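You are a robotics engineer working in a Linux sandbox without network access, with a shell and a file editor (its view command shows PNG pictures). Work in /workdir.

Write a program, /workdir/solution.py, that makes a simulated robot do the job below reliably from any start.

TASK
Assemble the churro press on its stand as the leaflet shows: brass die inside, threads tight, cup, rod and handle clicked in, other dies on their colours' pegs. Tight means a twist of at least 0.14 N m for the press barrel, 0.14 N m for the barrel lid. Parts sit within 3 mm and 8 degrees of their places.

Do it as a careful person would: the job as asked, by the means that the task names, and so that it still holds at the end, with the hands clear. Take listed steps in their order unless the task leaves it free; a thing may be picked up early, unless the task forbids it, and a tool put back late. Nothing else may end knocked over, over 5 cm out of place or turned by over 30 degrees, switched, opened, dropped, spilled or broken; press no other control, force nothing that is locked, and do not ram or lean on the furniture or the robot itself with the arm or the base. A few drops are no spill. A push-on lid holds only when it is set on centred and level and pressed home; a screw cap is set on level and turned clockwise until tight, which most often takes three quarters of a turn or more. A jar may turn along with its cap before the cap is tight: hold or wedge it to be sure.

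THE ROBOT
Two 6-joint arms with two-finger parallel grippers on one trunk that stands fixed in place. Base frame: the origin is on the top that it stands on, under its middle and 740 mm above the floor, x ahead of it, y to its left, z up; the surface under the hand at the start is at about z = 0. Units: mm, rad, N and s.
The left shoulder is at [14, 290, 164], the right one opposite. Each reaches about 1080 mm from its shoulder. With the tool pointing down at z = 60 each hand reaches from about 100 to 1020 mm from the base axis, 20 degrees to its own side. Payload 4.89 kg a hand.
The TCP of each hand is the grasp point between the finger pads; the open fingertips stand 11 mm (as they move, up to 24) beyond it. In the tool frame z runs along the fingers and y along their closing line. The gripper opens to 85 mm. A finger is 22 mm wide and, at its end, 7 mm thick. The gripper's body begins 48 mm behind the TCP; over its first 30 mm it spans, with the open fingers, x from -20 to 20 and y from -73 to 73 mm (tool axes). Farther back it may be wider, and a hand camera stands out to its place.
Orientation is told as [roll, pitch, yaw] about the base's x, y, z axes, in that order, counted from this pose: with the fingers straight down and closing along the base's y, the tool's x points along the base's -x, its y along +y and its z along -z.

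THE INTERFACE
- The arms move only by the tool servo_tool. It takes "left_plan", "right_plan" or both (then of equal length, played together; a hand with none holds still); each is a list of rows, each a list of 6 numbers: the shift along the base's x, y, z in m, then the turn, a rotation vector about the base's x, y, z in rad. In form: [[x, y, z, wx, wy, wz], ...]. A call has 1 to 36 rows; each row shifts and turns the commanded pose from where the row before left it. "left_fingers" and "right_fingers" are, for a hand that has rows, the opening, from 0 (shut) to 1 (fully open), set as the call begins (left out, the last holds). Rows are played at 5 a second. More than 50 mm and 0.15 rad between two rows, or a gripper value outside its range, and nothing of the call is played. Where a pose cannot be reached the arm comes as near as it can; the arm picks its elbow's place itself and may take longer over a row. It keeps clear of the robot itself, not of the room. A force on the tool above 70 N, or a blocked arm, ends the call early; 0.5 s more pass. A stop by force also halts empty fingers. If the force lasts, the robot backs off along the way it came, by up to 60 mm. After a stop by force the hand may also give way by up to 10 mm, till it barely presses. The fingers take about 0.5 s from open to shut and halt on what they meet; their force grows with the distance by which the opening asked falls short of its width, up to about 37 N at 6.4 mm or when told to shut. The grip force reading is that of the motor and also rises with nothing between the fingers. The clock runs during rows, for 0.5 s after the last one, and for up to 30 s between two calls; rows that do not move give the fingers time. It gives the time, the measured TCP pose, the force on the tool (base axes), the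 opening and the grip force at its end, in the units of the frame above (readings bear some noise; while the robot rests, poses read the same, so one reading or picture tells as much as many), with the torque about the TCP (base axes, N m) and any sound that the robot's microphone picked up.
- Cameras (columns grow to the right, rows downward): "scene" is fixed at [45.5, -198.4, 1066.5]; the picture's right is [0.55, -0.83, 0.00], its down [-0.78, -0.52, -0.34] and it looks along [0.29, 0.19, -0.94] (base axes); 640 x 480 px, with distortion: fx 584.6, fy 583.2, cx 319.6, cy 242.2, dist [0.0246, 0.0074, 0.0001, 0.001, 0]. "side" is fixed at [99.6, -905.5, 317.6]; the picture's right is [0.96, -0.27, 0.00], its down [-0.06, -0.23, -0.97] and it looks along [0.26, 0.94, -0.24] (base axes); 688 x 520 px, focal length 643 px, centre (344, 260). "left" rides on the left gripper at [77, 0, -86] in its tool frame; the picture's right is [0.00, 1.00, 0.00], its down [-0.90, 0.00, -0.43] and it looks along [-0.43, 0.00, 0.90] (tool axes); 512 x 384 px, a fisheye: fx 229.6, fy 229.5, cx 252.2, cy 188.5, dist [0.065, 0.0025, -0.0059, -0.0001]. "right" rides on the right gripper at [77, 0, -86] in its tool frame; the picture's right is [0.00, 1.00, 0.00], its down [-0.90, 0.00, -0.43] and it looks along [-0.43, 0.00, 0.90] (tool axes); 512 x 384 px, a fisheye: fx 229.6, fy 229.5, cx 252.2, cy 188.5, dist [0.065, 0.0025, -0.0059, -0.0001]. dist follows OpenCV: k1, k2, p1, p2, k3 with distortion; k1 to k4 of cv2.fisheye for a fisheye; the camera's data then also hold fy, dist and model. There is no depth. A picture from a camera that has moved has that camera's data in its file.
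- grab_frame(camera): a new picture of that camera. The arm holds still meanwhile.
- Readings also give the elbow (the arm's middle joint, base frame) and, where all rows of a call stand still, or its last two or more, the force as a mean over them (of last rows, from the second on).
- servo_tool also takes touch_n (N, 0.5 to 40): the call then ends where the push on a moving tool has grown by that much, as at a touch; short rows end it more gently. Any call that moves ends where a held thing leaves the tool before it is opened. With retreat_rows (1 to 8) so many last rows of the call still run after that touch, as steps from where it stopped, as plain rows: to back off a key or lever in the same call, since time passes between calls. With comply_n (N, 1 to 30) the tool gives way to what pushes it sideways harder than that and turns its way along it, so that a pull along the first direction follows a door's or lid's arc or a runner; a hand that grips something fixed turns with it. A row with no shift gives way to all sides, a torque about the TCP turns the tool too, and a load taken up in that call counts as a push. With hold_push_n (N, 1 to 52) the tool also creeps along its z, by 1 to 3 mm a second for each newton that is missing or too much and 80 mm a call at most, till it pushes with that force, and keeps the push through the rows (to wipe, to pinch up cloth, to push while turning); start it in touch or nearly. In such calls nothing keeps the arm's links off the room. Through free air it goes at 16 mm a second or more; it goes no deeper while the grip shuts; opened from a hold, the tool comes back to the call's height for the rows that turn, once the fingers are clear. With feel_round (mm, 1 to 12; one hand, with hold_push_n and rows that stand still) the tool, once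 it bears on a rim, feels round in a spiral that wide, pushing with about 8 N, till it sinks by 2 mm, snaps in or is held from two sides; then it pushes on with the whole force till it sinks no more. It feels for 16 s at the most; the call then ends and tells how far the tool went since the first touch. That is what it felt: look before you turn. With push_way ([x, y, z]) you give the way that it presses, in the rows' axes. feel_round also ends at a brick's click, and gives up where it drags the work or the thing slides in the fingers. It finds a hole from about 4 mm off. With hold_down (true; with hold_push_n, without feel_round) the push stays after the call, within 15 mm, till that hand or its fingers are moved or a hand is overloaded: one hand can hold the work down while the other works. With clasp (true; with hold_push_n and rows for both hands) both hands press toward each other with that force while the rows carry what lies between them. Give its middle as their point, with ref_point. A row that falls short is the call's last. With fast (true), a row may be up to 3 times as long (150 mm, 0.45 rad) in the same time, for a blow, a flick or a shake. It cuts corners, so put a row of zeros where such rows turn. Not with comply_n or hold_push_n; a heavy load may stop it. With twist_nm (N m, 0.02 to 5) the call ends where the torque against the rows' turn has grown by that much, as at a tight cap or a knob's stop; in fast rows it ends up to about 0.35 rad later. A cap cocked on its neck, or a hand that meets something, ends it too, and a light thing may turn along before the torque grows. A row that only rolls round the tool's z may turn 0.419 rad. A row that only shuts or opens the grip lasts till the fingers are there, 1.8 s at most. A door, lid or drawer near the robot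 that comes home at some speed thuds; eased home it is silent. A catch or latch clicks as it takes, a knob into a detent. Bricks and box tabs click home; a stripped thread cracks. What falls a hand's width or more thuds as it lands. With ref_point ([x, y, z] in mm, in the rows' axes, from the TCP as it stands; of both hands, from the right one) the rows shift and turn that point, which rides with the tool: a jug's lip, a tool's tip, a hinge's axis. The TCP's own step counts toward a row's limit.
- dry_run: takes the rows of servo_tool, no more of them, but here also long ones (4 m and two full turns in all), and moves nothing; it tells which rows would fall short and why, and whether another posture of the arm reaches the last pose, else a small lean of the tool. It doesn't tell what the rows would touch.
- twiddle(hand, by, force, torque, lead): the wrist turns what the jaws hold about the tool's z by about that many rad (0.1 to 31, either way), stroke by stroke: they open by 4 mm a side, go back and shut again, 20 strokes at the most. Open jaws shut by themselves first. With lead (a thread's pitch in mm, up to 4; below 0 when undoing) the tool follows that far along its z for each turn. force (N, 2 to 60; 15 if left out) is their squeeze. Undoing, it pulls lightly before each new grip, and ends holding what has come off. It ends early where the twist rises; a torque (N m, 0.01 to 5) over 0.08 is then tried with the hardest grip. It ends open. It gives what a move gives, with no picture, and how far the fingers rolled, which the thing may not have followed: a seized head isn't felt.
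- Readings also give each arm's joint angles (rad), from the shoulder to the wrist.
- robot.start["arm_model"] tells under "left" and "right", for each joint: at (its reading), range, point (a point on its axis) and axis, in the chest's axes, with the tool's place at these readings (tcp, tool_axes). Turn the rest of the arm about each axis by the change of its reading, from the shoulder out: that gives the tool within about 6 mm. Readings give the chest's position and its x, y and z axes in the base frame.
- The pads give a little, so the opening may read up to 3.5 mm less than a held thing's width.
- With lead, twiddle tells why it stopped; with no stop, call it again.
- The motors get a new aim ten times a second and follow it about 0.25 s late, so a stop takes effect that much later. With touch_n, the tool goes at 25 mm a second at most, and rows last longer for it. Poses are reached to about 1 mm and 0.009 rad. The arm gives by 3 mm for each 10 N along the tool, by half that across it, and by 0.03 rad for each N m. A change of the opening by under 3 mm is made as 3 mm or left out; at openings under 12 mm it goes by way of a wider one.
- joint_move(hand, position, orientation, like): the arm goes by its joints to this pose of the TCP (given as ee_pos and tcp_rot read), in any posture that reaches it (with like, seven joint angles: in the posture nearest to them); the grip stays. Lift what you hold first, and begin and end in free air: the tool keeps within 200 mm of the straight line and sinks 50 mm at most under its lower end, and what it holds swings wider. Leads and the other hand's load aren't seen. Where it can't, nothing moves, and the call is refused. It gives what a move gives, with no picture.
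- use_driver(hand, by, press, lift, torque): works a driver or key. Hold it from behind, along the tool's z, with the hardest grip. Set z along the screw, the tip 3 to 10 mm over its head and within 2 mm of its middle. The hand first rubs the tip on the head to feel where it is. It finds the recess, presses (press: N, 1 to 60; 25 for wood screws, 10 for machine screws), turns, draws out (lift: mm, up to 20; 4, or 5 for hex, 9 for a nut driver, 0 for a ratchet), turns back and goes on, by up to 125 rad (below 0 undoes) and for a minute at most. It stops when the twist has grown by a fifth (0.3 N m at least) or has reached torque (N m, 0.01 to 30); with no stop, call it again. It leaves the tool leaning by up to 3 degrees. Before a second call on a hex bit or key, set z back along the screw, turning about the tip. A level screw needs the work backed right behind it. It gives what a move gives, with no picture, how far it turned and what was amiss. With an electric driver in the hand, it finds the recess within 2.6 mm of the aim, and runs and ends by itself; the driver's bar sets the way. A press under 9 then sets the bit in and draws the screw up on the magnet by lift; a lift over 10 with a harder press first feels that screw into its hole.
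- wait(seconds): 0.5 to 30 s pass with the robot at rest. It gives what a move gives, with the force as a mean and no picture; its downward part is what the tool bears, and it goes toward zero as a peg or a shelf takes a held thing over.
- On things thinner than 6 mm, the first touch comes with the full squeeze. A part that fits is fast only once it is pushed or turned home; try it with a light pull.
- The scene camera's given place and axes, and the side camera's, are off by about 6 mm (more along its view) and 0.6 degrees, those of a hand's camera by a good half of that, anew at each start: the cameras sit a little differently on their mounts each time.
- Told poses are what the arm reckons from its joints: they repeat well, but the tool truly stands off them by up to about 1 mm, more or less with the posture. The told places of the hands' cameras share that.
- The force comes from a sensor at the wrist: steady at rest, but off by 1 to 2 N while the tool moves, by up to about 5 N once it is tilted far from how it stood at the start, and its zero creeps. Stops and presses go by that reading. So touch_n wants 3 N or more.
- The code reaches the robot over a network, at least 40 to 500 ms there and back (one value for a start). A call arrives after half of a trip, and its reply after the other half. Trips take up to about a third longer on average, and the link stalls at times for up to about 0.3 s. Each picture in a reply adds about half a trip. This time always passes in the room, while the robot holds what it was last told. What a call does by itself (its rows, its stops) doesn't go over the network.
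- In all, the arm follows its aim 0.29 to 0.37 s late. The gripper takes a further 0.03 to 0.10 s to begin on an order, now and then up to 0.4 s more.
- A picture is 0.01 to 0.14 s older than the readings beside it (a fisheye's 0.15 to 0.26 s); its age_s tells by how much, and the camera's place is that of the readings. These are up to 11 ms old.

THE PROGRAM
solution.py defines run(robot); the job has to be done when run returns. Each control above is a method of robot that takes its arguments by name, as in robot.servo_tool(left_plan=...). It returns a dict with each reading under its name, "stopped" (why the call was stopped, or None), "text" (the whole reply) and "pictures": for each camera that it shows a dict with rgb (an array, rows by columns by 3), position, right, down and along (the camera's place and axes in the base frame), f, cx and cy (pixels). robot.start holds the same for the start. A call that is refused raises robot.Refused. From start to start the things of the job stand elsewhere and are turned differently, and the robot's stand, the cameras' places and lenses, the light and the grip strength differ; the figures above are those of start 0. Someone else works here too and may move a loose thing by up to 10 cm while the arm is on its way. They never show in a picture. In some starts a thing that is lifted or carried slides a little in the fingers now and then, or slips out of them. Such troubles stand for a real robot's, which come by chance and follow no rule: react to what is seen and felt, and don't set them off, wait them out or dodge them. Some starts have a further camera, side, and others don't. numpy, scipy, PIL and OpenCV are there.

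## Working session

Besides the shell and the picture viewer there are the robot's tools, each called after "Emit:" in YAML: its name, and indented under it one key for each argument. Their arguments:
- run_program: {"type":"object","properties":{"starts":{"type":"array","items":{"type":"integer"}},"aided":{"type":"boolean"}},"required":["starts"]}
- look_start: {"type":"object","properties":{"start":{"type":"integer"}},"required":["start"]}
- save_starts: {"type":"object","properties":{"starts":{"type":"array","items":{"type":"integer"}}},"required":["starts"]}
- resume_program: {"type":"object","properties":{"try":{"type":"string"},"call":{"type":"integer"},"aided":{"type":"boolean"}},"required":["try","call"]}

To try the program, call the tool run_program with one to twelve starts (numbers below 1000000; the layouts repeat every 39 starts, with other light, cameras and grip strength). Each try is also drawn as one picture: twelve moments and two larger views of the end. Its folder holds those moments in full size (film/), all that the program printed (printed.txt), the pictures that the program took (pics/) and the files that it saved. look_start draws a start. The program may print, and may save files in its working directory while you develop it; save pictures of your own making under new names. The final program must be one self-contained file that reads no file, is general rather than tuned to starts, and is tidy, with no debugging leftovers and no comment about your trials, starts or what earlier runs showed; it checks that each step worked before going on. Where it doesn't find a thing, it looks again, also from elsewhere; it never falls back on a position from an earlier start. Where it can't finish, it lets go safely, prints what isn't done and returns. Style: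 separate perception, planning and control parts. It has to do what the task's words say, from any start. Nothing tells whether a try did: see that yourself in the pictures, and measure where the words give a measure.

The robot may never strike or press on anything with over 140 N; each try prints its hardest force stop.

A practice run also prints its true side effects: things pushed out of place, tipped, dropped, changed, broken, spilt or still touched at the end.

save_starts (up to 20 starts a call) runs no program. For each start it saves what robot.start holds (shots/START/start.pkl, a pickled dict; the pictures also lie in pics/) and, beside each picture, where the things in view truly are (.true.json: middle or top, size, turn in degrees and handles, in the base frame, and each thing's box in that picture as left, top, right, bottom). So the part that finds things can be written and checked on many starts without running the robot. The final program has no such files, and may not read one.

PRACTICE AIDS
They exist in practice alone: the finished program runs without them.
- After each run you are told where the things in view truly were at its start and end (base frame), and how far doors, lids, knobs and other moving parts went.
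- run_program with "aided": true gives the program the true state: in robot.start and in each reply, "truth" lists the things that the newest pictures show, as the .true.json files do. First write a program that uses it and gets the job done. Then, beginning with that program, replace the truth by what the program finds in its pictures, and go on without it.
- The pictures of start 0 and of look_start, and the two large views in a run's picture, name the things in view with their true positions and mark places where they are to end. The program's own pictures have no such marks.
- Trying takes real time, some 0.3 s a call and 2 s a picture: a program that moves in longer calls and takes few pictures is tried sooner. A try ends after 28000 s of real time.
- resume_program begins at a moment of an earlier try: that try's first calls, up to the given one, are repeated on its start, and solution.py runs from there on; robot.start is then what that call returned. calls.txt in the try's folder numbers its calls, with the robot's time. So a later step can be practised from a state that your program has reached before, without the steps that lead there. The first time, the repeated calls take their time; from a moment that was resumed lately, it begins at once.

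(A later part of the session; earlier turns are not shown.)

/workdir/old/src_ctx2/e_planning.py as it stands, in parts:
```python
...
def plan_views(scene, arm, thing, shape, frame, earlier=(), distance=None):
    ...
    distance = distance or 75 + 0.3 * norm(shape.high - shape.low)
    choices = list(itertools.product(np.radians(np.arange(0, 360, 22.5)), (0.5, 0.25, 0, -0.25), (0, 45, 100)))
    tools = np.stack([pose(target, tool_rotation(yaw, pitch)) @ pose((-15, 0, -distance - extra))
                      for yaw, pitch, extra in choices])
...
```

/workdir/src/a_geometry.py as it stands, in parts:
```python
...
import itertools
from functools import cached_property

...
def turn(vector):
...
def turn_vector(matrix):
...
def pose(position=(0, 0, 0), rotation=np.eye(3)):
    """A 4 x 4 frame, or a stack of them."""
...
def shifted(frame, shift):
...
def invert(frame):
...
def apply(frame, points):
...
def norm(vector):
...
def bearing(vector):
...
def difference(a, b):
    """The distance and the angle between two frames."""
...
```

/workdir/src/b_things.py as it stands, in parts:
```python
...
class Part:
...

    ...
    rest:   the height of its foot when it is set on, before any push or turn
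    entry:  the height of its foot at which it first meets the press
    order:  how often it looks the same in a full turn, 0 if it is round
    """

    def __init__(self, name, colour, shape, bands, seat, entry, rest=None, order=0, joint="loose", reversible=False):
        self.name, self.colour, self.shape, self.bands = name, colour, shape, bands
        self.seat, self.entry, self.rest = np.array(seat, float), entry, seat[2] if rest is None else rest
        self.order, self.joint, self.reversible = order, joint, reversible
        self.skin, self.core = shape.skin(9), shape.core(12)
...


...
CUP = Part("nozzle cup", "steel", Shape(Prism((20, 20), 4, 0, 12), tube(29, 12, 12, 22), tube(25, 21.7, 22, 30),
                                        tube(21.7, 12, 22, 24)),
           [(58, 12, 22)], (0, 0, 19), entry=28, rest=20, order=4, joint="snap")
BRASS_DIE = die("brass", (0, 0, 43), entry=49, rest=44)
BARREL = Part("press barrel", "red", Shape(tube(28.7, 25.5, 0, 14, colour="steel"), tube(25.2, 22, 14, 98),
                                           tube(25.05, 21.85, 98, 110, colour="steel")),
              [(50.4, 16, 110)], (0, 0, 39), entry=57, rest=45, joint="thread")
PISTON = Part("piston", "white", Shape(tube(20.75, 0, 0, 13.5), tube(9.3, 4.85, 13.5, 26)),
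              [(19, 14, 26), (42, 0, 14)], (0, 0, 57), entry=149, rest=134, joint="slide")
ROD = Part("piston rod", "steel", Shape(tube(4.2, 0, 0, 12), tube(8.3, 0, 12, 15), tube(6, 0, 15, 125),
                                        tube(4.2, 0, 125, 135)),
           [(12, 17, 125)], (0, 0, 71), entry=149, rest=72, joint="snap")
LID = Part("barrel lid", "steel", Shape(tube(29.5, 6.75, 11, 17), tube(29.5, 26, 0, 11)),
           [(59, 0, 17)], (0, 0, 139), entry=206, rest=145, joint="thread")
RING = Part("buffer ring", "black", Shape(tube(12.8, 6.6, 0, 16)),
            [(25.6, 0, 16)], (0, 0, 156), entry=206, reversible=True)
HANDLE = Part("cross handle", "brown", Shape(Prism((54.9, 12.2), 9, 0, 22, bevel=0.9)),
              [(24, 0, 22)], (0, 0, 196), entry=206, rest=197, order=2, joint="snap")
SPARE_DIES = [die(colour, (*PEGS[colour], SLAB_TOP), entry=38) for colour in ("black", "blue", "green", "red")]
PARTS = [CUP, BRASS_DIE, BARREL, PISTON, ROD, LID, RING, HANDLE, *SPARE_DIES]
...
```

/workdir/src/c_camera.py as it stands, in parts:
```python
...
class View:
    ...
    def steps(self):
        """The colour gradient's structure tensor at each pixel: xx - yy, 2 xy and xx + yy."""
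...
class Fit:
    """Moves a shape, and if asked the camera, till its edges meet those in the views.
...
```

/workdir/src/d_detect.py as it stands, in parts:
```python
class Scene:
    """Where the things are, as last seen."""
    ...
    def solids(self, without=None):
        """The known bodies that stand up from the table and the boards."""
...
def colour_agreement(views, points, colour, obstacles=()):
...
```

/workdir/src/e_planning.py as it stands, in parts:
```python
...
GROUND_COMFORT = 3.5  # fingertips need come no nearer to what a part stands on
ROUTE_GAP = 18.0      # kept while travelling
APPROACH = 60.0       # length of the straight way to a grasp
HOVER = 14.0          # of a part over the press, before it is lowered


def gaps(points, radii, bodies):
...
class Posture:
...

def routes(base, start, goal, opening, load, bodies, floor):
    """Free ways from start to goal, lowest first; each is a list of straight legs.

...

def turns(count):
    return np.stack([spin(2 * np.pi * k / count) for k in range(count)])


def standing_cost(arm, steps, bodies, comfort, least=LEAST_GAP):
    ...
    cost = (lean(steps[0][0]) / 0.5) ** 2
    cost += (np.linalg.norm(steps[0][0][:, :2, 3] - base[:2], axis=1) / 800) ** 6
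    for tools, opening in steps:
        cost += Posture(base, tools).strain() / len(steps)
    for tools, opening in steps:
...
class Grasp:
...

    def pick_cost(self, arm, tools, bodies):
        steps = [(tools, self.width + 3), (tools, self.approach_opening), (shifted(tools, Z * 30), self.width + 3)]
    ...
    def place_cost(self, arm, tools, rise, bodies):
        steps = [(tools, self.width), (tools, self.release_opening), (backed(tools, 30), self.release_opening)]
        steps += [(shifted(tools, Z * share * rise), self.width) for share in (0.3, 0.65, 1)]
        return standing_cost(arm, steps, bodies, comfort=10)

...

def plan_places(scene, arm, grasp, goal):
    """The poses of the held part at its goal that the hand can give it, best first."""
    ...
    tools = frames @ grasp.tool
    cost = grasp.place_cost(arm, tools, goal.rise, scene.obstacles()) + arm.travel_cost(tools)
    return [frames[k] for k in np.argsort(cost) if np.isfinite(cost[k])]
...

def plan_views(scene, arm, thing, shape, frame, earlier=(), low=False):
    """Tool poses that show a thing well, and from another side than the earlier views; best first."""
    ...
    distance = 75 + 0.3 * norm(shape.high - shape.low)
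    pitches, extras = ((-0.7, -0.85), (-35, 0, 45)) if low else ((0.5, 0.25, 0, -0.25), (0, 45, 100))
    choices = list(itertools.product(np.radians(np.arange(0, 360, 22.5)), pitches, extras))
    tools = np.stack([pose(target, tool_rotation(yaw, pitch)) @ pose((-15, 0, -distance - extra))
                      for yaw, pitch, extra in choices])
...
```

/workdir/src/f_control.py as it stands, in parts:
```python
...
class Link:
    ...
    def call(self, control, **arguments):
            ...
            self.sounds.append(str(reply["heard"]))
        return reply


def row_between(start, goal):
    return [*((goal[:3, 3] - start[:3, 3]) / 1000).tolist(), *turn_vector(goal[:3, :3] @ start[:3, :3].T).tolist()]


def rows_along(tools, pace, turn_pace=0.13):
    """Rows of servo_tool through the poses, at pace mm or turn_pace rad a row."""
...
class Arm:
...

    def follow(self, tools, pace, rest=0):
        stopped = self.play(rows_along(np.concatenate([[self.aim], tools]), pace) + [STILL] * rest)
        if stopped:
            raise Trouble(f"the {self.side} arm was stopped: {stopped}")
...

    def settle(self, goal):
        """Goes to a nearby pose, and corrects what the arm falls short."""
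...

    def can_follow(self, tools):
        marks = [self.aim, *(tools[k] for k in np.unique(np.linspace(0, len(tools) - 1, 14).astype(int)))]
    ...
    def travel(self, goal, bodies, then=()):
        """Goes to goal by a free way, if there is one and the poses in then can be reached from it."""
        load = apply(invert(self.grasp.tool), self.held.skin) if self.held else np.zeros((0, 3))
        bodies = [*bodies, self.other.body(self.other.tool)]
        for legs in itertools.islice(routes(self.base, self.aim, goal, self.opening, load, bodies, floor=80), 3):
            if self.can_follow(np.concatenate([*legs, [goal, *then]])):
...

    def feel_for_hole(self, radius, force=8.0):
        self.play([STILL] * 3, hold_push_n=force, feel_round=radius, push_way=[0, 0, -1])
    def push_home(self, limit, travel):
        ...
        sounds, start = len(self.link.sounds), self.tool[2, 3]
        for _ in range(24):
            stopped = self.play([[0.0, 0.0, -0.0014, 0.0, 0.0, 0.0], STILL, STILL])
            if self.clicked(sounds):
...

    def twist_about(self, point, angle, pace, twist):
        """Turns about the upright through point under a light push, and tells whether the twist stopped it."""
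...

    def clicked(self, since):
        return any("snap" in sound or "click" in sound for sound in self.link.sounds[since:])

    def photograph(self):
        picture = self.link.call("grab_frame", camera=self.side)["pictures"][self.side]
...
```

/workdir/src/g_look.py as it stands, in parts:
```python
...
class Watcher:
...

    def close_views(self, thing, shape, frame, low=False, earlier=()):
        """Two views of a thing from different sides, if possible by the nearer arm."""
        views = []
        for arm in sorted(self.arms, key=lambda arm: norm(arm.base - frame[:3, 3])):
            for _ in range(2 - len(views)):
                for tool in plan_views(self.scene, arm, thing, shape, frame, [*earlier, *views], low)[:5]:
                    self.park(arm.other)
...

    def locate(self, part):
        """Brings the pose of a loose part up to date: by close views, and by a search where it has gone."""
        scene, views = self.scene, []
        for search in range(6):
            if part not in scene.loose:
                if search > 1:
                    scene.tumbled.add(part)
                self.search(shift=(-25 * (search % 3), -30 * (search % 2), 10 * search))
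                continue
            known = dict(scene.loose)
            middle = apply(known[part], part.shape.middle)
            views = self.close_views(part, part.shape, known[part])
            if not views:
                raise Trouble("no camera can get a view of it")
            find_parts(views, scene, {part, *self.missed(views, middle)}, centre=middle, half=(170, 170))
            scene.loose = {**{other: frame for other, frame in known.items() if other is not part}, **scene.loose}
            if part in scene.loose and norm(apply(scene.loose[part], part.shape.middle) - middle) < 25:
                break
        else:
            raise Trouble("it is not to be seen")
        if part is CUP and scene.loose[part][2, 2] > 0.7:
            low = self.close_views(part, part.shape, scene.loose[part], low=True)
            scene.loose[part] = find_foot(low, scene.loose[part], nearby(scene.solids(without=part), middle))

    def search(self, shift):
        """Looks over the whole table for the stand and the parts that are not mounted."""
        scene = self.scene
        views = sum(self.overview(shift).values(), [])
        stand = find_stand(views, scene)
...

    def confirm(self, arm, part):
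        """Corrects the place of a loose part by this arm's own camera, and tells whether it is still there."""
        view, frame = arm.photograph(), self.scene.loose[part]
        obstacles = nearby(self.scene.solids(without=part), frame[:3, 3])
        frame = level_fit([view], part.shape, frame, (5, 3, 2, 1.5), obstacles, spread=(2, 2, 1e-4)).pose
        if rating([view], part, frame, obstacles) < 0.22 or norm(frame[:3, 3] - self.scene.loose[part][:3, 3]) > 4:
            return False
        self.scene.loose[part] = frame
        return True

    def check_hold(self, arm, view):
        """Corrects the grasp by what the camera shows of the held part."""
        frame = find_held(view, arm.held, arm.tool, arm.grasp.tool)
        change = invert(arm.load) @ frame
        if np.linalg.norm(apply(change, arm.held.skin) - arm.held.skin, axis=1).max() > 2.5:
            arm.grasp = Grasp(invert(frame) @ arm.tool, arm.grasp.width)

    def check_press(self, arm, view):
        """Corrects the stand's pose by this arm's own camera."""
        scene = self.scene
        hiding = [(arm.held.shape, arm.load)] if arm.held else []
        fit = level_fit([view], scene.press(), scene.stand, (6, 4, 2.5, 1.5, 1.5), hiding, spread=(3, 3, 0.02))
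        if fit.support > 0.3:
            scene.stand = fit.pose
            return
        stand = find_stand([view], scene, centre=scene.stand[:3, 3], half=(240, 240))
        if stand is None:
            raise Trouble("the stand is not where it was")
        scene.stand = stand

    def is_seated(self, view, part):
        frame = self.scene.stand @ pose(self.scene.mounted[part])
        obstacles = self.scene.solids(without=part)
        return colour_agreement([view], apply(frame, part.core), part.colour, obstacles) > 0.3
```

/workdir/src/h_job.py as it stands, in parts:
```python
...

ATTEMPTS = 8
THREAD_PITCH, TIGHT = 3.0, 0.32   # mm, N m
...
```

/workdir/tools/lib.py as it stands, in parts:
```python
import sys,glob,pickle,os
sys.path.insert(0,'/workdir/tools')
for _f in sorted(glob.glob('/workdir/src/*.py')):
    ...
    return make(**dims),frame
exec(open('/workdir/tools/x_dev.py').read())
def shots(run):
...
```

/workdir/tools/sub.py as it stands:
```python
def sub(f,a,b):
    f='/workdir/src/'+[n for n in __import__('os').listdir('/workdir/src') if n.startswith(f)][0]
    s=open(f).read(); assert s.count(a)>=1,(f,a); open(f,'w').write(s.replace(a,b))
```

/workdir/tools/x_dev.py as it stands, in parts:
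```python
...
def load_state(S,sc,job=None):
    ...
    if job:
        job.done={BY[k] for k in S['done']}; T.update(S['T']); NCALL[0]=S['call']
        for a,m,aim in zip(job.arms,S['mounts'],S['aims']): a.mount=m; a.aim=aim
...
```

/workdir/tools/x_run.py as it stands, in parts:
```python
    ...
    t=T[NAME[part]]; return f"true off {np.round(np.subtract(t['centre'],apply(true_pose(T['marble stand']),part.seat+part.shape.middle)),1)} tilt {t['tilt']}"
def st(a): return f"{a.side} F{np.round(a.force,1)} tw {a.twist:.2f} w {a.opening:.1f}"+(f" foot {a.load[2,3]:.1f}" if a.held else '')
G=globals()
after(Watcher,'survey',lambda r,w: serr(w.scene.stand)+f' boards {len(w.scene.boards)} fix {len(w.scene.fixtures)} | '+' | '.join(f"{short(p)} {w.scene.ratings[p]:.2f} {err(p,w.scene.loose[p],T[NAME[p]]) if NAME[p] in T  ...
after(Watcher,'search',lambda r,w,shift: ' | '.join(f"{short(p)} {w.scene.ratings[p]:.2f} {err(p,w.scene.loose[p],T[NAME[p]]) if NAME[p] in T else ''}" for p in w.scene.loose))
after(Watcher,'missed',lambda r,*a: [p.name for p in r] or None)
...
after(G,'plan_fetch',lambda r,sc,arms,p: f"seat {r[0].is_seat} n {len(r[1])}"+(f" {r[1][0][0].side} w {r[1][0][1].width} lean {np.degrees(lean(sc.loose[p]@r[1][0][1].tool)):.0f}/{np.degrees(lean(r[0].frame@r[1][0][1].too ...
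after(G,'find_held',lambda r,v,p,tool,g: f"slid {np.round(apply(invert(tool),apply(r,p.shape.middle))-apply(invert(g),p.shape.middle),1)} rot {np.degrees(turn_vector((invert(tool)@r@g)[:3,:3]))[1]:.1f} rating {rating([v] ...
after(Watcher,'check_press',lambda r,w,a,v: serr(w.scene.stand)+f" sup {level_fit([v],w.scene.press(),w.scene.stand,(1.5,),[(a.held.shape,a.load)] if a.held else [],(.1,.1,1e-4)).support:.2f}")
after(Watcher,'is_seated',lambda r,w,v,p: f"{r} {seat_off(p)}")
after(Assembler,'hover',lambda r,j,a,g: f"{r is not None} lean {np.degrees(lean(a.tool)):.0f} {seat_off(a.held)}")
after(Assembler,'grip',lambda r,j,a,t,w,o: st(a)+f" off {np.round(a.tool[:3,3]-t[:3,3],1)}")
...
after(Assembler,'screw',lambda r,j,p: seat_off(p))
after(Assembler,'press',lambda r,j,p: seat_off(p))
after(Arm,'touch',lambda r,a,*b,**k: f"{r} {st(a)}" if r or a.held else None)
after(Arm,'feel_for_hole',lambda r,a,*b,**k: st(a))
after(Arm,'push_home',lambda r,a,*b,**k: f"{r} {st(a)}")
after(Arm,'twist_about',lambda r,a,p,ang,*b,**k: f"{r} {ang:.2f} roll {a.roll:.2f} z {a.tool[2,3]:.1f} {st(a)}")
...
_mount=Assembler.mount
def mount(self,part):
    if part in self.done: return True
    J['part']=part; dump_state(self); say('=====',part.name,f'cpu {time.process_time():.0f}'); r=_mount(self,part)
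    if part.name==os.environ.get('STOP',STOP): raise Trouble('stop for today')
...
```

```bash
cd /workdir; cat > /tmp/e7.py <<'E'
import sys; sys.path.insert(0,'/workdir/tools')
from sub import sub
def cut(f,a,b,new):
    f='/workdir/src/'+[n for n in __import__('os').listdir('/workdir/src') if n.startswith(f)][0]
    s=open(f).read(); i=s.index(a); j=s.index(b,i) if b else len(s); open(f,'w').write(s[:i]+new+s[j:])
# ---------------- planning
cut('e_','def routes(','def turns(','''def routes(base, start, goal, opening, load, bodies):
    """Free ways from start to goal, shortest first; each is a list of straight legs.

    A long way leaves each end by an exit, and crosses in the open between them.
    """
    def survey(tools):
        posture = Posture(base, tools)
        centres, radii = posture.spheres(opening, load)
        return gaps(centres, radii, bodies), posture.ease, (centres[..., 2] - radii).min(axis=-1)

    def legs(corners):
        return [line(base, a, b) for a, b in zip(corners, corners[1:]) if not np.allclose(a, b)]

    def is_free(corners, wanted):
        gap, ease, _ = survey(np.concatenate([corners, *legs(corners)]))
        return np.all(gap >= wanted) and ease.min() > min(end_ease.min(), 0) - 0.3

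    def exits(end, gap):
        """(cost, corners) of the ways up from an end, straight or first back along the fingers."""
        for foot in [end] + [backed(end, back) for back in (60, 130) if lean(end) > 0.1]:
            for rise in np.arange(0, max(430 - foot[2, 3], 1), 45):
                gate = shifted(foot, Z * rise)
                if not is_free([end, foot, gate], np.minimum(gap, EXIT_GAP) - 1):
                    break
                room, _, lowest = survey(gate[None])
                if lowest[0] > FLOOR and room.min() > ROUTE_GAP:
                    yield difference(end, foot)[0] + rise + 1.5 * max(2 * FLOOR - lowest[0], 0), [end, foot, gate]

    end_gaps, end_ease, _ = survey(np.stack([start, goal]))
    if norm(goal[:2, 3] - start[:2, 3]) < 100 and is_free([start, goal], np.minimum(end_gaps.min(axis=0), ROUTE_GAP) - 1):
        yield legs([start, goal])
    ways = [(a + b + difference(out[-1], back[-1])[0] + 1.5 * norm(detour), out, detour, back)
            for (a, out), (b, back) in itertools.product(exits(start, end_gaps[0]), exits(goal, end_gaps[1]))
            for detour in DETOURS]
    for _, out, detour, back in sorted(ways, key=lambda way: way[0])[:600]:
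        across = line(base, out[-1], back[-1])
        middle = [shifted(across[len(across) // 2], detour)] if any(detour) else []
        if is_free([out[-1], *middle, back[-1]], ROUTE_GAP - 3):
            yield legs([*out, *middle, *back[::-1]])


''')
sub('e_','''ROUTE_GAP = 18.0      # kept while travelling
''','''ROUTE_GAP = 18.0      # kept while travelling
EXIT_GAP = 5.0        # kept on the way out of a narrow place
FLOOR = 70.0          # the hand and its load travel higher than this
''')
sub('e_','''HOVER = 14.0          # of a part over the press, before it is lowered
''','''HOVER = 14.0          # of a part over the press, before it is lowered
DETOURS = ((0, 0, 0), (0, 0, 90), (110, 0, 0), (-90, 0, 0), (0, 110, 0), (0, -110, 0), (200, 0, 60))
''')
sub('e_','''        steps = [(tools, self.width), (tools, self.release_opening), (backed(tools, 30), self.release_opening)]
        steps += [(shifted(tools, Z * share * rise), self.width) for share in (0.3, 0.65, 1)]
''','''        steps = [(tools, self.width)] + [(backed(tools, back), self.release_opening) for back in (0, 30, APPROACH)]
        steps += [(shifted(tools, Z * share * rise), self.width) for share in (0.3, 0.65, 1)]
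        steps += [(backed(shifted(tools, Z * rise), back), self.width) for back in (30, APPROACH)]
''')
sub('e_','''    def pick_cost(self, arm, tools, bodies):''','''    def load(self, part):
        """The part's outline in the tool frame."""
        return apply(invert(self.tool), part.skin)

    def pick_cost(self, arm, tools, bodies):''')
sub('e_','''    cost += (np.linalg.norm(steps[0][0][:, :2, 3] - base[:2], axis=1) / 800) ** 6
''','''    cost += (np.linalg.norm(steps[0][0][:, :2, 3] - base[:2], axis=1) / 800) ** 6
    cost += (np.maximum(-np.sign(base[1]) * steps[0][0][:, 1, 3], 0) / 300) ** 4
''')
sub('e_','''def plan_places(''','''def can_carry(scene, arm, part, grasp, goal):
    """Is there a way for the part, once it is lifted in this grasp, to its goal?"""
    lifted, bodies = shifted(scene.loose[part] @ grasp.tool, Z * 30), [*scene.obstacles(without=part), arm.other.body(arm.other.home)]
    overs = [shifted(frame @ grasp.tool, Z * goal.rise) for frame in plan_places(scene, arm, grasp, goal, part)[:2]]
    return any(next(routes(arm.base, lifted, over, grasp.width, grasp.load(part), bodies), None) is not None for over in overs)


def plan_places(''')
sub('e_','def plan_places(scene, arm, grasp, goal):','def plan_places(scene, arm, grasp, goal, part):')
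sub('e_','goal.rise, scene.obstacles()) + arm.travel_cost(tools)','goal.rise, scene.obstacles(without=part)) + arm.travel_cost(tools)')
sub('e_','def plan_views(scene, arm, thing, shape, frame, earlier=(), low=False):','def plan_views(scene, arm, thing, shape, frame, earlier):')
sub('e_','''    pitches, extras = ((-0.7, -0.85), (-35, 0, 45)) if low else ((0.5, 0.25, 0, -0.25), (0, 45, 100))
    choices = list(itertools.product(np.radians(np.arange(0, 360, 22.5)), pitches, extras))
''','''    choices = list(itertools.product(np.radians(np.arange(0, 360, 22.5)), (0.5, 0.25, 0, -0.25), (0, 45, 100)))
''')
sub('e_','''def plan_views(''','''def search_pattern(count, pitch=1.2):
    """Level offsets in the tool's x and y, nearest first; the fingers leave more doubt along x."""
    spots = np.array([(i + j % 2 / 2, j * np.sqrt(0.75)) for i in range(-6, 7) for j in range(-5, 6)]) * pitch
    return spots[np.argsort(np.hypot(spots[:, 0] / 1.4, spots[:, 1]), kind="stable")][1:count + 1]


def plan_views(''')
# ---------------- control
cut('f_','    def settle(','    def can_follow','''    def settle(self, goal, way):
        """Comes to goal along way; the last step makes up for what the arm fell short before."""
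        for back in (4, 0):
            self.move(shifted(goal, -back * way), 12, rest=1)
            self.aim = self.tool

''')
sub('f_','''        load = apply(invert(self.grasp.tool), self.held.skin) if self.held else np.zeros((0, 3))
''','''        load = self.grasp.load(self.held) if self.held else np.zeros((0, 3))
''')
sub('f_','bodies, floor=80), 3)','bodies), 3)')
sub('f_','''    def follow(self, tools, pace, rest=0):
        stopped = self.play(rows_along(np.concatenate([[self.aim], tools]), pace) + [STILL] * rest)
''','''    def follow(self, tools, pace, rest=0):
        stopped = self.play(rows_along(np.concatenate([[self.aim], tools]), pace) + [STILL] * rest)
''')
cut('f_','    def feel_for_hole','    def twist_about','''    def hop(self, spot):
        """Lifts the hand a little, and sets it down over spot; tells whether it sank by more than it rose."""
        up, height = shifted(self.aim, Z * 3.2), self.aim[2, 3]
        over = pose(np.append(spot[:2], up[2, 3]), up[:3, :3])
        corners = [self.aim, up, over, *(shifted(over, -Z * 2.2 * step) for step in range(1, 5))]
        self.play([row_between(a, b) for a, b in zip(corners, corners[1:])] + [STILL], touch_n=3.0)
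        return self.tool[2, 3] < height - 2

    def push_home(self, limit, travel):
        """Pushes down step by step and tells whether a click was heard."""
        sounds, start = len(self.link.sounds), self.tool[2, 3]
        for _ in range(30):
            stopped = self.play([[0.0, 0.0, -0.0012, 0.0, 0.0, 0.0], STILL, STILL])
            if self.link.clicked(sounds):
                return True
            if stopped or self.force[2] > limit or start - self.tool[2, 3] > travel:
                break
        return False

''')
sub('f_','''    def clicked(self, since):
        return any("snap" in sound or "click" in sound for sound in self.link.sounds[since:])

''','')
sub('f_','''        return reply

''','''        return reply

    def clicked(self, since=0):
        """Has something clicked in since then, and not come out again?"""
        heard = " ".join(self.sounds[since:])
        return max(heard.rfind("snap"), heard.rfind("click")) > heard.rfind("pop")

''')
sub('f_','-0.012]','-0.0105]')
sub('f_','for _ in range(24):\n            if self.twist','for _ in range(30):\n            if self.twist')
# ---------------- looking
cut('g_','    def close_views(','        views = []','''    def close_views(self, thing, shape, frame):
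        """Two views of a thing from different sides, if possible by the nearer arm."""
''')
sub('g_','[*earlier, *views], low)','views)')
cut('g_','    def locate(','    def search(','''    def locate(self, part):
        """Brings the pose of a loose part up to date: by close views, and by a search where it has gone."""
        scene = self.scene
        for search in range(7):
            if part not in scene.loose:
                if search > 1:
                    scene.tumbled.add(part)
                self.search(shift=(-25 * (search % 3), -30 * (search % 2), 10 * search))
                continue
            known = dict(scene.loose)
            middle = apply(known[part], part.shape.middle)
            views = self.close_views(part, part.shape, known[part])
            if not views:
                self.doubt(part)
                continue
            find_parts(views, scene, {part, *self.missed(views, middle)}, centre=middle, half=(170, 170))
            scene.loose = {**{other: frame for other, frame in known.items() if other is not part}, **scene.loose}
            if part not in scene.loose:
                scene.doubted[part].append(known[part][:3, 3])
            elif norm(apply(scene.loose[part], part.shape.middle) - middle) < 25:
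                return
        raise Trouble("it is not to be seen")

    def doubt(self, part):
        """Forgets where a part was thought to be, so that it is searched for anew."""
        self.scene.doubted[part].append(self.scene.loose.pop(part)[:3, 3])

''')
cut('g_','    def confirm(','    def check_hold','''    def confirm(self, arm, part):
        """Corrects the place of a loose part by this arm's own camera, and tells whether it is still there."""
        view, frame = arm.photograph(), self.scene.loose[part]
        obstacles = nearby(self.scene.solids(without=part), frame[:3, 3])
        fit = level_fit([view], part.shape, frame, (5, 3, 2, 1.5), obstacles, spread=(2, 2, 1e-4))
        if fit.support < 0.45 or difference(fit.pose, frame)[0] > 4:
            return False
        self.scene.loose[part] = fit.pose
        return True

''')
cut('g_','    def check_hold',None,'''    def check_hold(self, arm, view):
        """Corrects the grasp by what the camera shows of the held part."""
        arm.grasp = Grasp(invert(find_held(view, arm.held, arm.load)) @ arm.tool, arm.grasp.width)

    def check_press(self, arm, view, focus):
        """Corrects the stand's pose by this arm's own camera, so that it is truest at the point focus of the press."""
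        scene, press = self.scene, self.scene.press()
        hiding = [(arm.held.shape, arm.load)] if arm.held else []
        fit = level_fit([view], press, scene.stand, (6, 4, 2.5, 1.5, 1.5), hiding, spread=(3, 3, 0.02))
        stand = fit.pose if fit.support > 0.3 else find_stand([view], scene, centre=scene.stand[:3, 3], half=(240, 240))
        if stand is None:
            self.search()
            raise Trouble("the stand is not where it was")
        scene.stand = Fit([view], press, lambda x: shifted(stand, (*x, 0)), (1.5, 1.5), (4, 2.5, 1.5), hiding, focus=focus).pose

    def is_seated(self, views, part):
        """Do the views show a mounted part at its seat?"""
        frame = self.scene.stand @ pose(self.scene.mounted[part])
        obstacles = self.scene.solids(without=part)
        fit = level_fit(views, part.shape, frame, (4, 2.5, 1.5), obstacles, spread=(1.5, 1.5, 0.02 if part.oblong else 1e-4))
        colour = colour_agreement(views, apply(fit.pose, part.core), part.colour, obstacles)
        return fit.support + 0.3 * min(colour, 0.5) > 0.55 and difference(fit.pose, frame)[0] < 4
''')
sub('g_','def search(self, shift):','def search(self, shift=(0, 0, 0)):')
# ---------------- job
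cut('h_','ATTEMPTS = 8',None,'''ATTEMPTS = 9
THREAD_PITCH, LEAST_TURN, TIGHT = 3.0, 7.0, 0.32   # mm, rad, N m
# For the topmost part: the opening and the height on the part at which the fingertips can press on it.
PRESSING = {CUP: (16, 24), BRASS_DIE: (16, 14), BARREL: (40, 110), ROD: (0, 135), LID: (40, 17), HANDLE: (0, 22)}


class Assembler:
    """Takes each part in turn to its seat, and mends what goes wrong on the way."""

    def __init__(self, robot):
        self.link, self.scene = Link(robot), Scene()
        self.arms = [Arm(self.link, "left"), Arm(self.link, "right")]
        self.arms[0].other, self.arms[1].other = self.arms[::-1]
        self.watcher = Watcher(self.arms, self.scene)
        self.done, self.failed_grips, self.misses = set(), [], 0
        self.turned = {part: 0.0 for part in PARTS}

    def holder(self):
        return next((arm for arm in self.arms if arm.held), None)

    def mount(self, part):
        """Gets a part onto its seat and fastens it; tells whether that worked."""
        self.misses = 0
        for _ in range(ATTEMPTS):
            try:
                if part not in self.scene.mounted:
                    self.set_on(self.holder() or self.fetch(part))
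                if part not in self.done:
                    self.fasten(part)
                self.secure()
                return True
            except Trouble as trouble:
                print(f"{part.name}: {trouble}")
                self.note_losses()
        return part in self.done

    def note_losses(self):
        for arm in self.arms:
            if arm.held and not arm.holds(arm.grasp.width):
                fallen = arm.load
                self.scene.loose[arm.held] = shifted(fallen, Z * (20 - apply(fallen, arm.held.shape.middle)[2]))
                self.scene.tumbled.add(arm.held)
                arm.held = None

    def unmount(self, part):
        """Takes note that a part is not on its seat after all."""
        self.scene.loose[part] = self.scene.stand @ pose(self.scene.mounted.pop(part))
        self.scene.tumbled.add(part)
        self.done.discard(part)
        self.turned[part] = 0.0

    def fetch(self, part):
        """Picks a part up in a grasp that suits its seat, if need be after resting it elsewhere."""
        for _ in range(4):
            self.watcher.locate(part)
            goal, picks = plan_fetch(self.scene, self.arms, part)
            arm = self.pick(part, goal, picks)
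            if goal.is_seat:
                return arm
            self.put_down(arm, goal)
        raise Trouble("it cannot be turned the right way up")

    def has_failed(self, tool):
        return any(np.all(np.less(difference(tool, other), (15, 0.4))) for other in self.failed_grips)

    def pick(self, part, goal, picks):
        scene, tried = self.scene, []
        for arm, grasp in sorted(picks, key=lambda pick: self.has_failed(scene.loose[part] @ pick[1].tool)):
            target = scene.loose[part] @ grasp.tool
            if len(tried) > 10 or any(other is arm and difference(target, tool)[1] < 0.3 for other, tool in tried):
                continue
            tried.append((arm, target))
            if can_carry(scene, arm, part, grasp, goal):
                self.watcher.park(arm.other)
                arm.set_opening(grasp.approach_opening)
                if self.watcher.go(arm, backed(target, APPROACH), then=[target]):
                    break
        else:
            self.watcher.doubt(part)
            raise Trouble("there is no way to grip it")
        if not self.watcher.confirm(arm, part):
            self.failed_grips.append(target)
            raise Trouble("it has moved")
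        target = scene.loose[part] @ grasp.tool
        self.grip(arm, target, grasp.width, grasp.approach_opening)
        del scene.loose[part]
        off = invert(target) @ arm.tool
        arm.held = part
        arm.grasp = Grasp(grasp.tool @ pose(off[:3, 3] * (1, 0, 1), turn(turn_vector(off[:3, :3]) * Y)), grasp.width)
        arm.move(shifted(arm.aim, Z * 30), pace=6, rest=1)
        view = arm.photograph()
        if part is CUP:
            arm.grasp = Grasp(invert(find_foot(view, arm.load)) @ arm.tool, grasp.width)
        return arm

    def grip(self, arm, target, width, opening):
        """Feels the way in to target and closes the fingers there."""
        arm.settle(backed(target, 35), target[:3, 2])
        arm.tare()
        if arm.touch(target, force=5, pace=3.5):
            arm.give_way()
        if difference(arm.tool, target)[0] < 3.5:
            arm.set_opening(0)
            if arm.holds(width):
                return
            arm.set_opening(opening)
        arm.move(backed(target, APPROACH))
        self.failed_grips.append(target)
        raise Trouble("the fingers did not close on it")

    def hover(self, arm, goal_of):
        """Brings the held part right over its goal, going by what the camera shows there."""
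        part = arm.held
        for _ in range(4):
            goal = goal_of()
            for frame in plan_places(self.scene, arm, arm.grasp, goal, part)[:6]:
                tool = frame @ arm.grasp.tool
                if self.watcher.go(arm, shifted(tool, Z * goal.rise), then=[tool]):
                    break
            else:
                return None
            if goal.is_seat and part.oblong:
                arm.move(arm.aim @ pose(30 * Y), pace=12, rest=2)   # it would hide its seat
            view = arm.photograph()
            self.watcher.check_hold(arm, view)
            if goal.is_seat:
                self.watcher.check_press(arm, view, part.seat + Z * (part.rest + 6 - part.seat[2]))
            frame = goal_of().frame @ invert(goal.frame) @ frame
            if np.all(np.less(difference(tool, frame @ arm.grasp.tool), (5, 0.05))):
                arm.settle(shifted(frame @ arm.grasp.tool, Z * (goal.rise - HOVER / 2)), -Z)
                return frame
        raise Trouble("it does not stay in place over its goal")

    def let_go(self, arm, width):
        arm.give_way(least=2.5)
        arm.held = None
        arm.set_opening(width + 9)
        arm.move(backed(arm.aim, 12), pace=5)
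        arm.move(backed(arm.aim, APPROACH - 12), rest=2)

    def put_down(self, arm, goal=None):
        """Rests the held part on a free place."""
        part = arm.held
        for goal in itertools.chain([goal] if goal else [], resting_goals(self.scene, part, arm.aim[:3, 3], spots=5)):
            frame = self.hover(arm, lambda: goal)
            if frame is not None:
                arm.tare()
                arm.touch(shifted(frame @ arm.grasp.tool, -Z * 8))
                self.scene.loose[part] = arm.load
                if frame[2, 2] < 0.5 and part is not BARREL:
                    self.scene.tumbled.add(part)
                self.let_go(arm, arm.grasp.width)
                return
        raise Trouble("there is no place to put it down")

    def set_on(self, arm):
        """Lowers the held part onto its seat, pushes it home if it snaps in, and lets go."""
        part, scene = arm.held, self.scene
        frame = self.hover(arm, lambda: seat_goal(scene, part))
        if frame is None:
            self.put_down(arm)
            raise Trouble("it has to be gripped in another way")
        above, sounds = arm.aim, len(self.link.sounds)
        if not self.lower(arm, frame):
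            arm.move(shifted(arm.aim, Z * (above[2, 3] - arm.aim[2, 3])), pace=6)
            self.misses += 1
            if self.misses % 2 == 0:
                self.put_down(arm)
            raise Trouble("it does not go onto its seat")
        if part in (ROD, HANDLE) and not self.link.clicked(sounds):
            arm.push_home(limit=40, travel=9)
        scene.mounted[part] = np.append(part.seat[:2], part.rest if part.joint == "thread" else part.seat[2])
        if part.joint in ("loose", "slide") or part.joint == "snap" and self.link.clicked(sounds):
            self.done.add(part)
        self.let_go(arm, arm.grasp.width)
        if part.joint == "loose" and not self.watcher.is_seated([arm.photograph()], part):
            if not self.watcher.is_seated(self.watcher.close_views(part, part.shape, frame), part):
                self.unmount(part)
                raise Trouble("it does not sit on its seat")

    def lower(self, arm, frame):
        """Lowers the held part till it rests at frame, feeling for the way where it catches."""
        part, bottom = arm.held, frame[2, 3] - (0 if arm.held.joint == "slide" else 6)

        def sink():
            return arm.touch(shifted(arm.aim, Z * (bottom - arm.load[2, 3])))

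        def hop(offset):
            return arm.hop(centre + across @ offset) and sink()

        def twist(angle):
            arm.twist_about(arm.load[:3, 3], angle, 0.02, 0.15)
            arm.give_way()

        centre = (frame @ arm.grasp.tool)[:3, 3]
        across = turn(Z * bearing(arm.aim[:3, 1]))[:, 1::-1]
        searches = [partial(hop, offset) for offset in search_pattern(30)]
        if part is CUP:
            searches[6:6] = [partial(twist, angle) for angle in (-0.2, 0.4, 0.55, -1.5, 0.75)]
        arm.tare()
        sink()
        for search in searches:
            if not arm.holds(arm.grasp.width):
                raise Trouble("it slipped out of the fingers")
            if arm.load[2, 3] < part.caught:
                break
            search()
        return arm.load[2, 3] < part.caught

    def fasten(self, part):
        if part.joint == "thread":
            self.screw(part)
        elif not self.press(part):
            self.misses += 1
            if self.misses % 2 == 0:
                self.unmount(part)
            raise Trouble("it does not click in")
        self.done.add(part)

    def secure(self):
        """Presses the cup home again if it was heard to come out."""
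        if CUP in self.done and not self.link.clicked():
            self.press([part for part in PRESSING if part in self.done and part is not ROD][-1])

    def press(self, part):
        """Presses on a part with the fingertips, and tells whether something clicked in."""
        opening, height = PRESSING[part]
        top = part.seat + Z * height
        point = apply(self.scene.stand, top)
        for arm, tool in plan_pressing(self.scene, self.arms, point, opening)[:6]:
            self.watcher.park(arm.other)
            arm.set_opening(opening)
            if self.watcher.go(arm, backed(tool, 35), then=[tool]):
                break
        else:
            raise Trouble("there is no way to press it in")
        self.watcher.check_press(arm, arm.photograph(), top)
        tool = shifted(tool, apply(self.scene.stand, top) - point)
        arm.settle(backed(tool, 14), -Z)
        arm.tare()
        sounds = len(self.link.sounds)
        arm.touch(backed(tool, -5))
        if not self.link.clicked(sounds):
            arm.push_home(limit=52, travel=6)
        arm.move(backed(tool, APPROACH), pace=10)
        return self.link.clicked(sounds)

    def screw(self, part):
        """Turns a part that has been set on, stroke by stroke, till it is tight."""
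        scene, width = self.scene, part.bands[0][0]
        for stroke, arm, tool in plan_screwing(scene, self.arms, part):
            self.watcher.park(arm.other)
            arm.set_opening(width + 14)
            if self.watcher.go(arm, backed(tool, APPROACH), then=[tool]):
                break
        else:
            raise Trouble("there is no way to turn it")
        stand = scene.stand
        self.watcher.check_press(arm, arm.photograph(), part.seat + Z * part.shape.height)
        tool = shifted(tool, scene.stand[:3, 3] - stand[:3, 3])
        self.grip(arm, tool, width, width + 14)
        for _ in range(int(28 / stroke) + 1):
            arm.give_way(least=2, axes=(1, 1, 0))
            roll = arm.roll
            tight = arm.twist_about(arm.aim[:3, 3], -stroke, 0.14, 0.2) and arm.tighten(TIGHT)
            if tight and self.turned[part] + roll - arm.roll < LEAST_TURN:
                arm.twist_about(arm.aim[:3, 3], roll - arm.roll, 0.14, 0.7)   # it is cocked on its thread
                tight = False
            self.turned[part] += roll - arm.roll
            if tight:
                self.let_go(arm, width)
                scene.mounted[part] = part.seat
                return
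            arm.give_way(least=2)
            arm.set_opening(width + 10)
            sunk = min(THREAD_PITCH * self.turned[part] / (2 * np.pi), part.rest - part.seat[2])
            start = pose(np.append(arm.aim[:2, 3], tool[2, 3] - sunk), tool[:3, :3])
            arm.follow(line(arm.base, arm.aim, start)[1:], pace=10, rest=2)
            arm.tare()
            arm.set_opening(0)
        self.let_go(arm, width)
        self.unmount(part)
        raise Trouble("its thread does not take")

    def finish(self):
        """Leaves the hands empty and clear of the work."""
        for arm in self.arms:
            try:
                if arm.held:
                    self.put_down(arm)
                self.watcher.park(arm)
            except Trouble as trouble:
                print(trouble)


def run(robot):
    job = Assembler(robot)
    try:
        job.watcher.survey()
        for part in PARTS[:-len(SPARE_DIES)]:
            if not job.mount(part):
                break
        for part in SPARE_DIES:
            if job.holder():
                job.put_down(job.holder())
            job.mount(part)
    except Trouble as trouble:
        print(trouble)
    job.finish()
    missing = [part.name for part in PARTS if part not in job.done]
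    if CUP in job.done and not job.link.clicked():
        missing.append("a click that came undone")
    print("Not done: " + ", ".join(missing) if missing else "The churro press is assembled.")
''')
sub('a_','from functools import cached_property','from functools import cached_property, partial')
sub('b_','''    entry:  the height of its foot at which it first meets the press
''','''    entry:  the height of its foot at which it first meets the press
    caught: if its foot stops higher than this, it has not found its way in
''')
sub('b_','seat, entry, rest=None,','seat, entry, caught, rest=None,')
sub('b_','''        self.order, self.joint, self.reversible = order, joint, reversible''','''        self.caught, self.order, self.joint, self.reversible = caught, order, joint, reversible''')
sub('b_','entry=28, rest=20','entry=28, caught=24, rest=20')
sub('b_','entry=49, rest=44','entry=49, caught=46.8, rest=44')
sub('b_','entry=57, rest=45','entry=57, caught=47.5, rest=45')
sub('b_','entry=149, rest=134','entry=149, caught=141, rest=134')
sub('b_','entry=149, rest=72','entry=149, caught=78, rest=72')
sub('b_','entry=206, rest=145','entry=206, caught=147.5, rest=145')
sub('b_','entry=206, reversible=True','entry=206, caught=185, reversible=True')
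sub('b_','entry=206, rest=197','entry=206, caught=201.5, rest=197')
sub('b_','entry=38)','entry=38, caught=29)')
E
python3 /tmp/e7.py; python3 - <<'E'
s=open('/workdir/tools/x_run.py').read()
import re
def rep(a,b):
    global s
    assert a in s,a
    s=s.replace(a,b)
i=s.index("after(G,'find_held'"); j=s.index("after(Assembler,'hover'")
s=s[:i]+'''after(G,'find_held',lambda r,v,p,e: f"plan {terr(p,e)}"+(f" SLID {np.round(apply(invert(v.tool),apply(r,p.shape.middle))-apply(invert(v.tool),apply(e,p.shape.middle)),1)} rot {np.degrees(difference(r,e)[1]):.1f} fit {terr(p,r)}" if r is not e else ''))
after(G,'find_foot',lambda r,v,f: terr(CUP,r))
after(G,'can_carry',lambda r,sc,a,*b: None if r else a.side+' False')
after(Watcher,'check_press',lambda r,w,a,v,f: serr(w.scene.stand))
after(Watcher,'is_seated',lambda r,w,v,p: f"{r} {seat_off(p)}")
after(Watcher,'doubt',lambda r,w,p: p.name)
after(Arm,'hop',lambda r,a,spot: f"{r} {np.round(spot[:2],1)} {st(a)}")
'''+s[j:]
rep("after(Arm,'feel_for_hole',lambda r,a,*b,**k: st(a))\n","")
rep("after(Assembler,'press',lambda r,j,p: seat_off(p))","after(Assembler,'press',lambda r,j,p: f'{r} {p.name} '+seat_off(p))")
rep("lambda r,w,shift:","lambda r,w,shift=0:")
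rep("def mount(self,part):\n    if part in self.done: return True\n","def mount(self,part):\n    if part in self.done and RESUME: return True\n")
rep("if a.held else '')\nG=","if a.held else '')\nG=")
rep("(f\" foot {a.load[2,3]:.1f}\"","(f\" foot {a.load[2,3]:.1f}\"")
open('/workdir/tools/x_run.py','w').write(s)
s=open('/workdir/tools/x_dev.py').read()
rep("; T.update(S['T'])","; job.link.sounds.append('snap'); T.update(S['T'])")
open('/workdir/tools/x_dev.py','w').write(s)
E
cat > tools/t17.py <<'E'
from t9 import *
class W: pass
for run in ('018_start0','018_start1','018_start4'):
    S=recal(run); seen=set(); out=[]
    for p in S:
        if p['tag']=='set_on' and BY[p['part']].joint=='loose':
            part=BY[p['part']]; sc=scene_of(p,run); v=view_of(p); F=sc.stand@pose(sc.mounted[part]); ob=sc.solids(without=part)
            r=[]
            for G in (F,):
                f=level_fit([v],part.shape,G,(4,2.5,1.5),ob,spread=(1.5,1.5,1e-4)); r.append(f"{f.support:.2f} c{colour_agreement([v],apply(f.pose,part.core),part.colour,ob):.2f} d{difference(f.pose,G)[0]:.1f}")
            out.append(short(part)+' '+' '.join(r))
        if p['tag']=='hover' and p['held'] not in seen:
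            seen.add(p['held']); part=BY[p['held']]; sc=scene_of(p,run); w=Watcher([],sc); a=W(); a.held=part; a.load=p['tool']@invert(p['grasp']); v=view_of(p)
            if norm(a.load[:2,3]-sc.stand[:2,3])>100: continue
            whole=level_fit([v],sc.press(),sc.stand,(6,4,2.5,1.5,1.5),[(part.shape,a.load)],spread=(3,3,.02))
            w.check_press(a,v,part.seat+Z*(part.rest+6-part.seat[2])); t=np.array(p['truth']['marble stand']['centre'][:2])
            print(run[-1],short(part).ljust(7),p['side'][0],'whole',whole.pose[:2,3]-t,round(whole.support,2),'local-whole',sc.stand[:2,3]-whole.pose[:2,3])
    print(' | '.join(out))
E
cd tools; python3 t17.py
```

```text
0 cup     l whole [ 0.72 -0.16] 0.67 local-whole [ 0.41 -0.47]
0 brass   l whole [-0.05  0.14] 0.72 local-whole [-0.36 -0.3 ]
0 barrel  r whole [-0.19 -0.19] 0.63 local-whole [-0.26 -0.05]
0 piston  r whole [ 0.94 -0.59] 0.69 local-whole [-0.55 -0.02]
0 rod     r whole [ 1.   -1.03] 0.77 local-whole [0.04 0.21]
0 lid     r whole [ 1.08 -0.5 ] 0.81 local-whole [-0.52  0.08]
0 ring    r whole [ 0.32 -0.71] 0.76 local-whole [-0.43  0.4 ]
0 black   l whole [0.36 0.14] 0.72 local-whole [-0.04 -0.17]
0 blue    l whole [0.28 0.06] 0.59 local-whole [0.35 0.63]
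0 green   l whole [-0.46  0.1 ] 0.68 local-whole [0.11 0.06]
0 red     l whole [0.31 1.31] 0.7 local-whole [0.27 1.55]
brass 0.66 c0.88 d0.8 | ring 0.92 c0.91 d0.7 | black 0.69 c0.94 d1.3 | blue 0.90 c0.93 d1.5 | green 0.79 c0.69 d1.2 | red 0.77 c0.93 d2.5
1 cup     l whole [0.28 0.35] 0.75 local-whole [ 0.24 -0.57]
1 brass   l whole [0.42 0.36] 0.71 local-whole [-0.06 -0.29]
1 barrel  r whole [0.02 0.71] 0.57 local-whole [ 0.   -0.06]
1 piston  r whole [-0.41 -0.57] 0.74 local-whole [-0.52 -0.18]
1 rod     r whole [-0.25 -0.05] 0.64 local-whole [ 0.18 -0.36]
1 lid     r whole [-0.48  0.09] 0.72 local-whole [-0.6  -0.02]
1 ring    r whole [-0.08 -0.19] 0.69 local-whole [-0.02 -0.31]
1 handle  r whole [-0.16  0.  ] 0.74 local-whole [-0.09 -0.04]
brass 0.73 c0.88 d0.4 | ring 0.77 c0.91 d0.2
4 cup     l whole [ 0.57 -1.13] 0.68 local-whole [ 0.09 -0.38]
4 brass   l whole [-0.29 -1.01] 0.75 local-whole [ 0.03 -0.05]
4 barrel  r whole [-1.1  -0.12] 0.55 local-whole [-0.8  -0.26]
4 piston  r whole [-1.48 -0.48] 0.78 local-whole [ 0.16 -0.02]
4 rod     r whole [0.06 0.86] 0.78 local-whole [ 0.42 -0.04]
4 lid     r whole [-1.17 -0.26] 0.8 local-whole [0.14 0.21]
4 ring    r whole [-1.28  0.33] 0.81 local-whole [ 1.03 -0.34]
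4 black   l whole [ 0.54 -0.49] 0.58 local-whole [ 0.25 -0.67]
4 green   l whole [-0.27 -0.7 ] 0.76 local-whole [0.09 0.16]
4 red     l whole [-1.34 -0.27] 0.59 local-whole [0.71 1.22]
brass 0.70 c0.94 d1.4 | ring 0.89 c0.91 d0.4 | black 0.78 c0.93 d0.6 | blue 0.89 c0.94 d1.4 | green 0.77 c0.94 d1.1 | red 0.93 c0.48 d2.2
```

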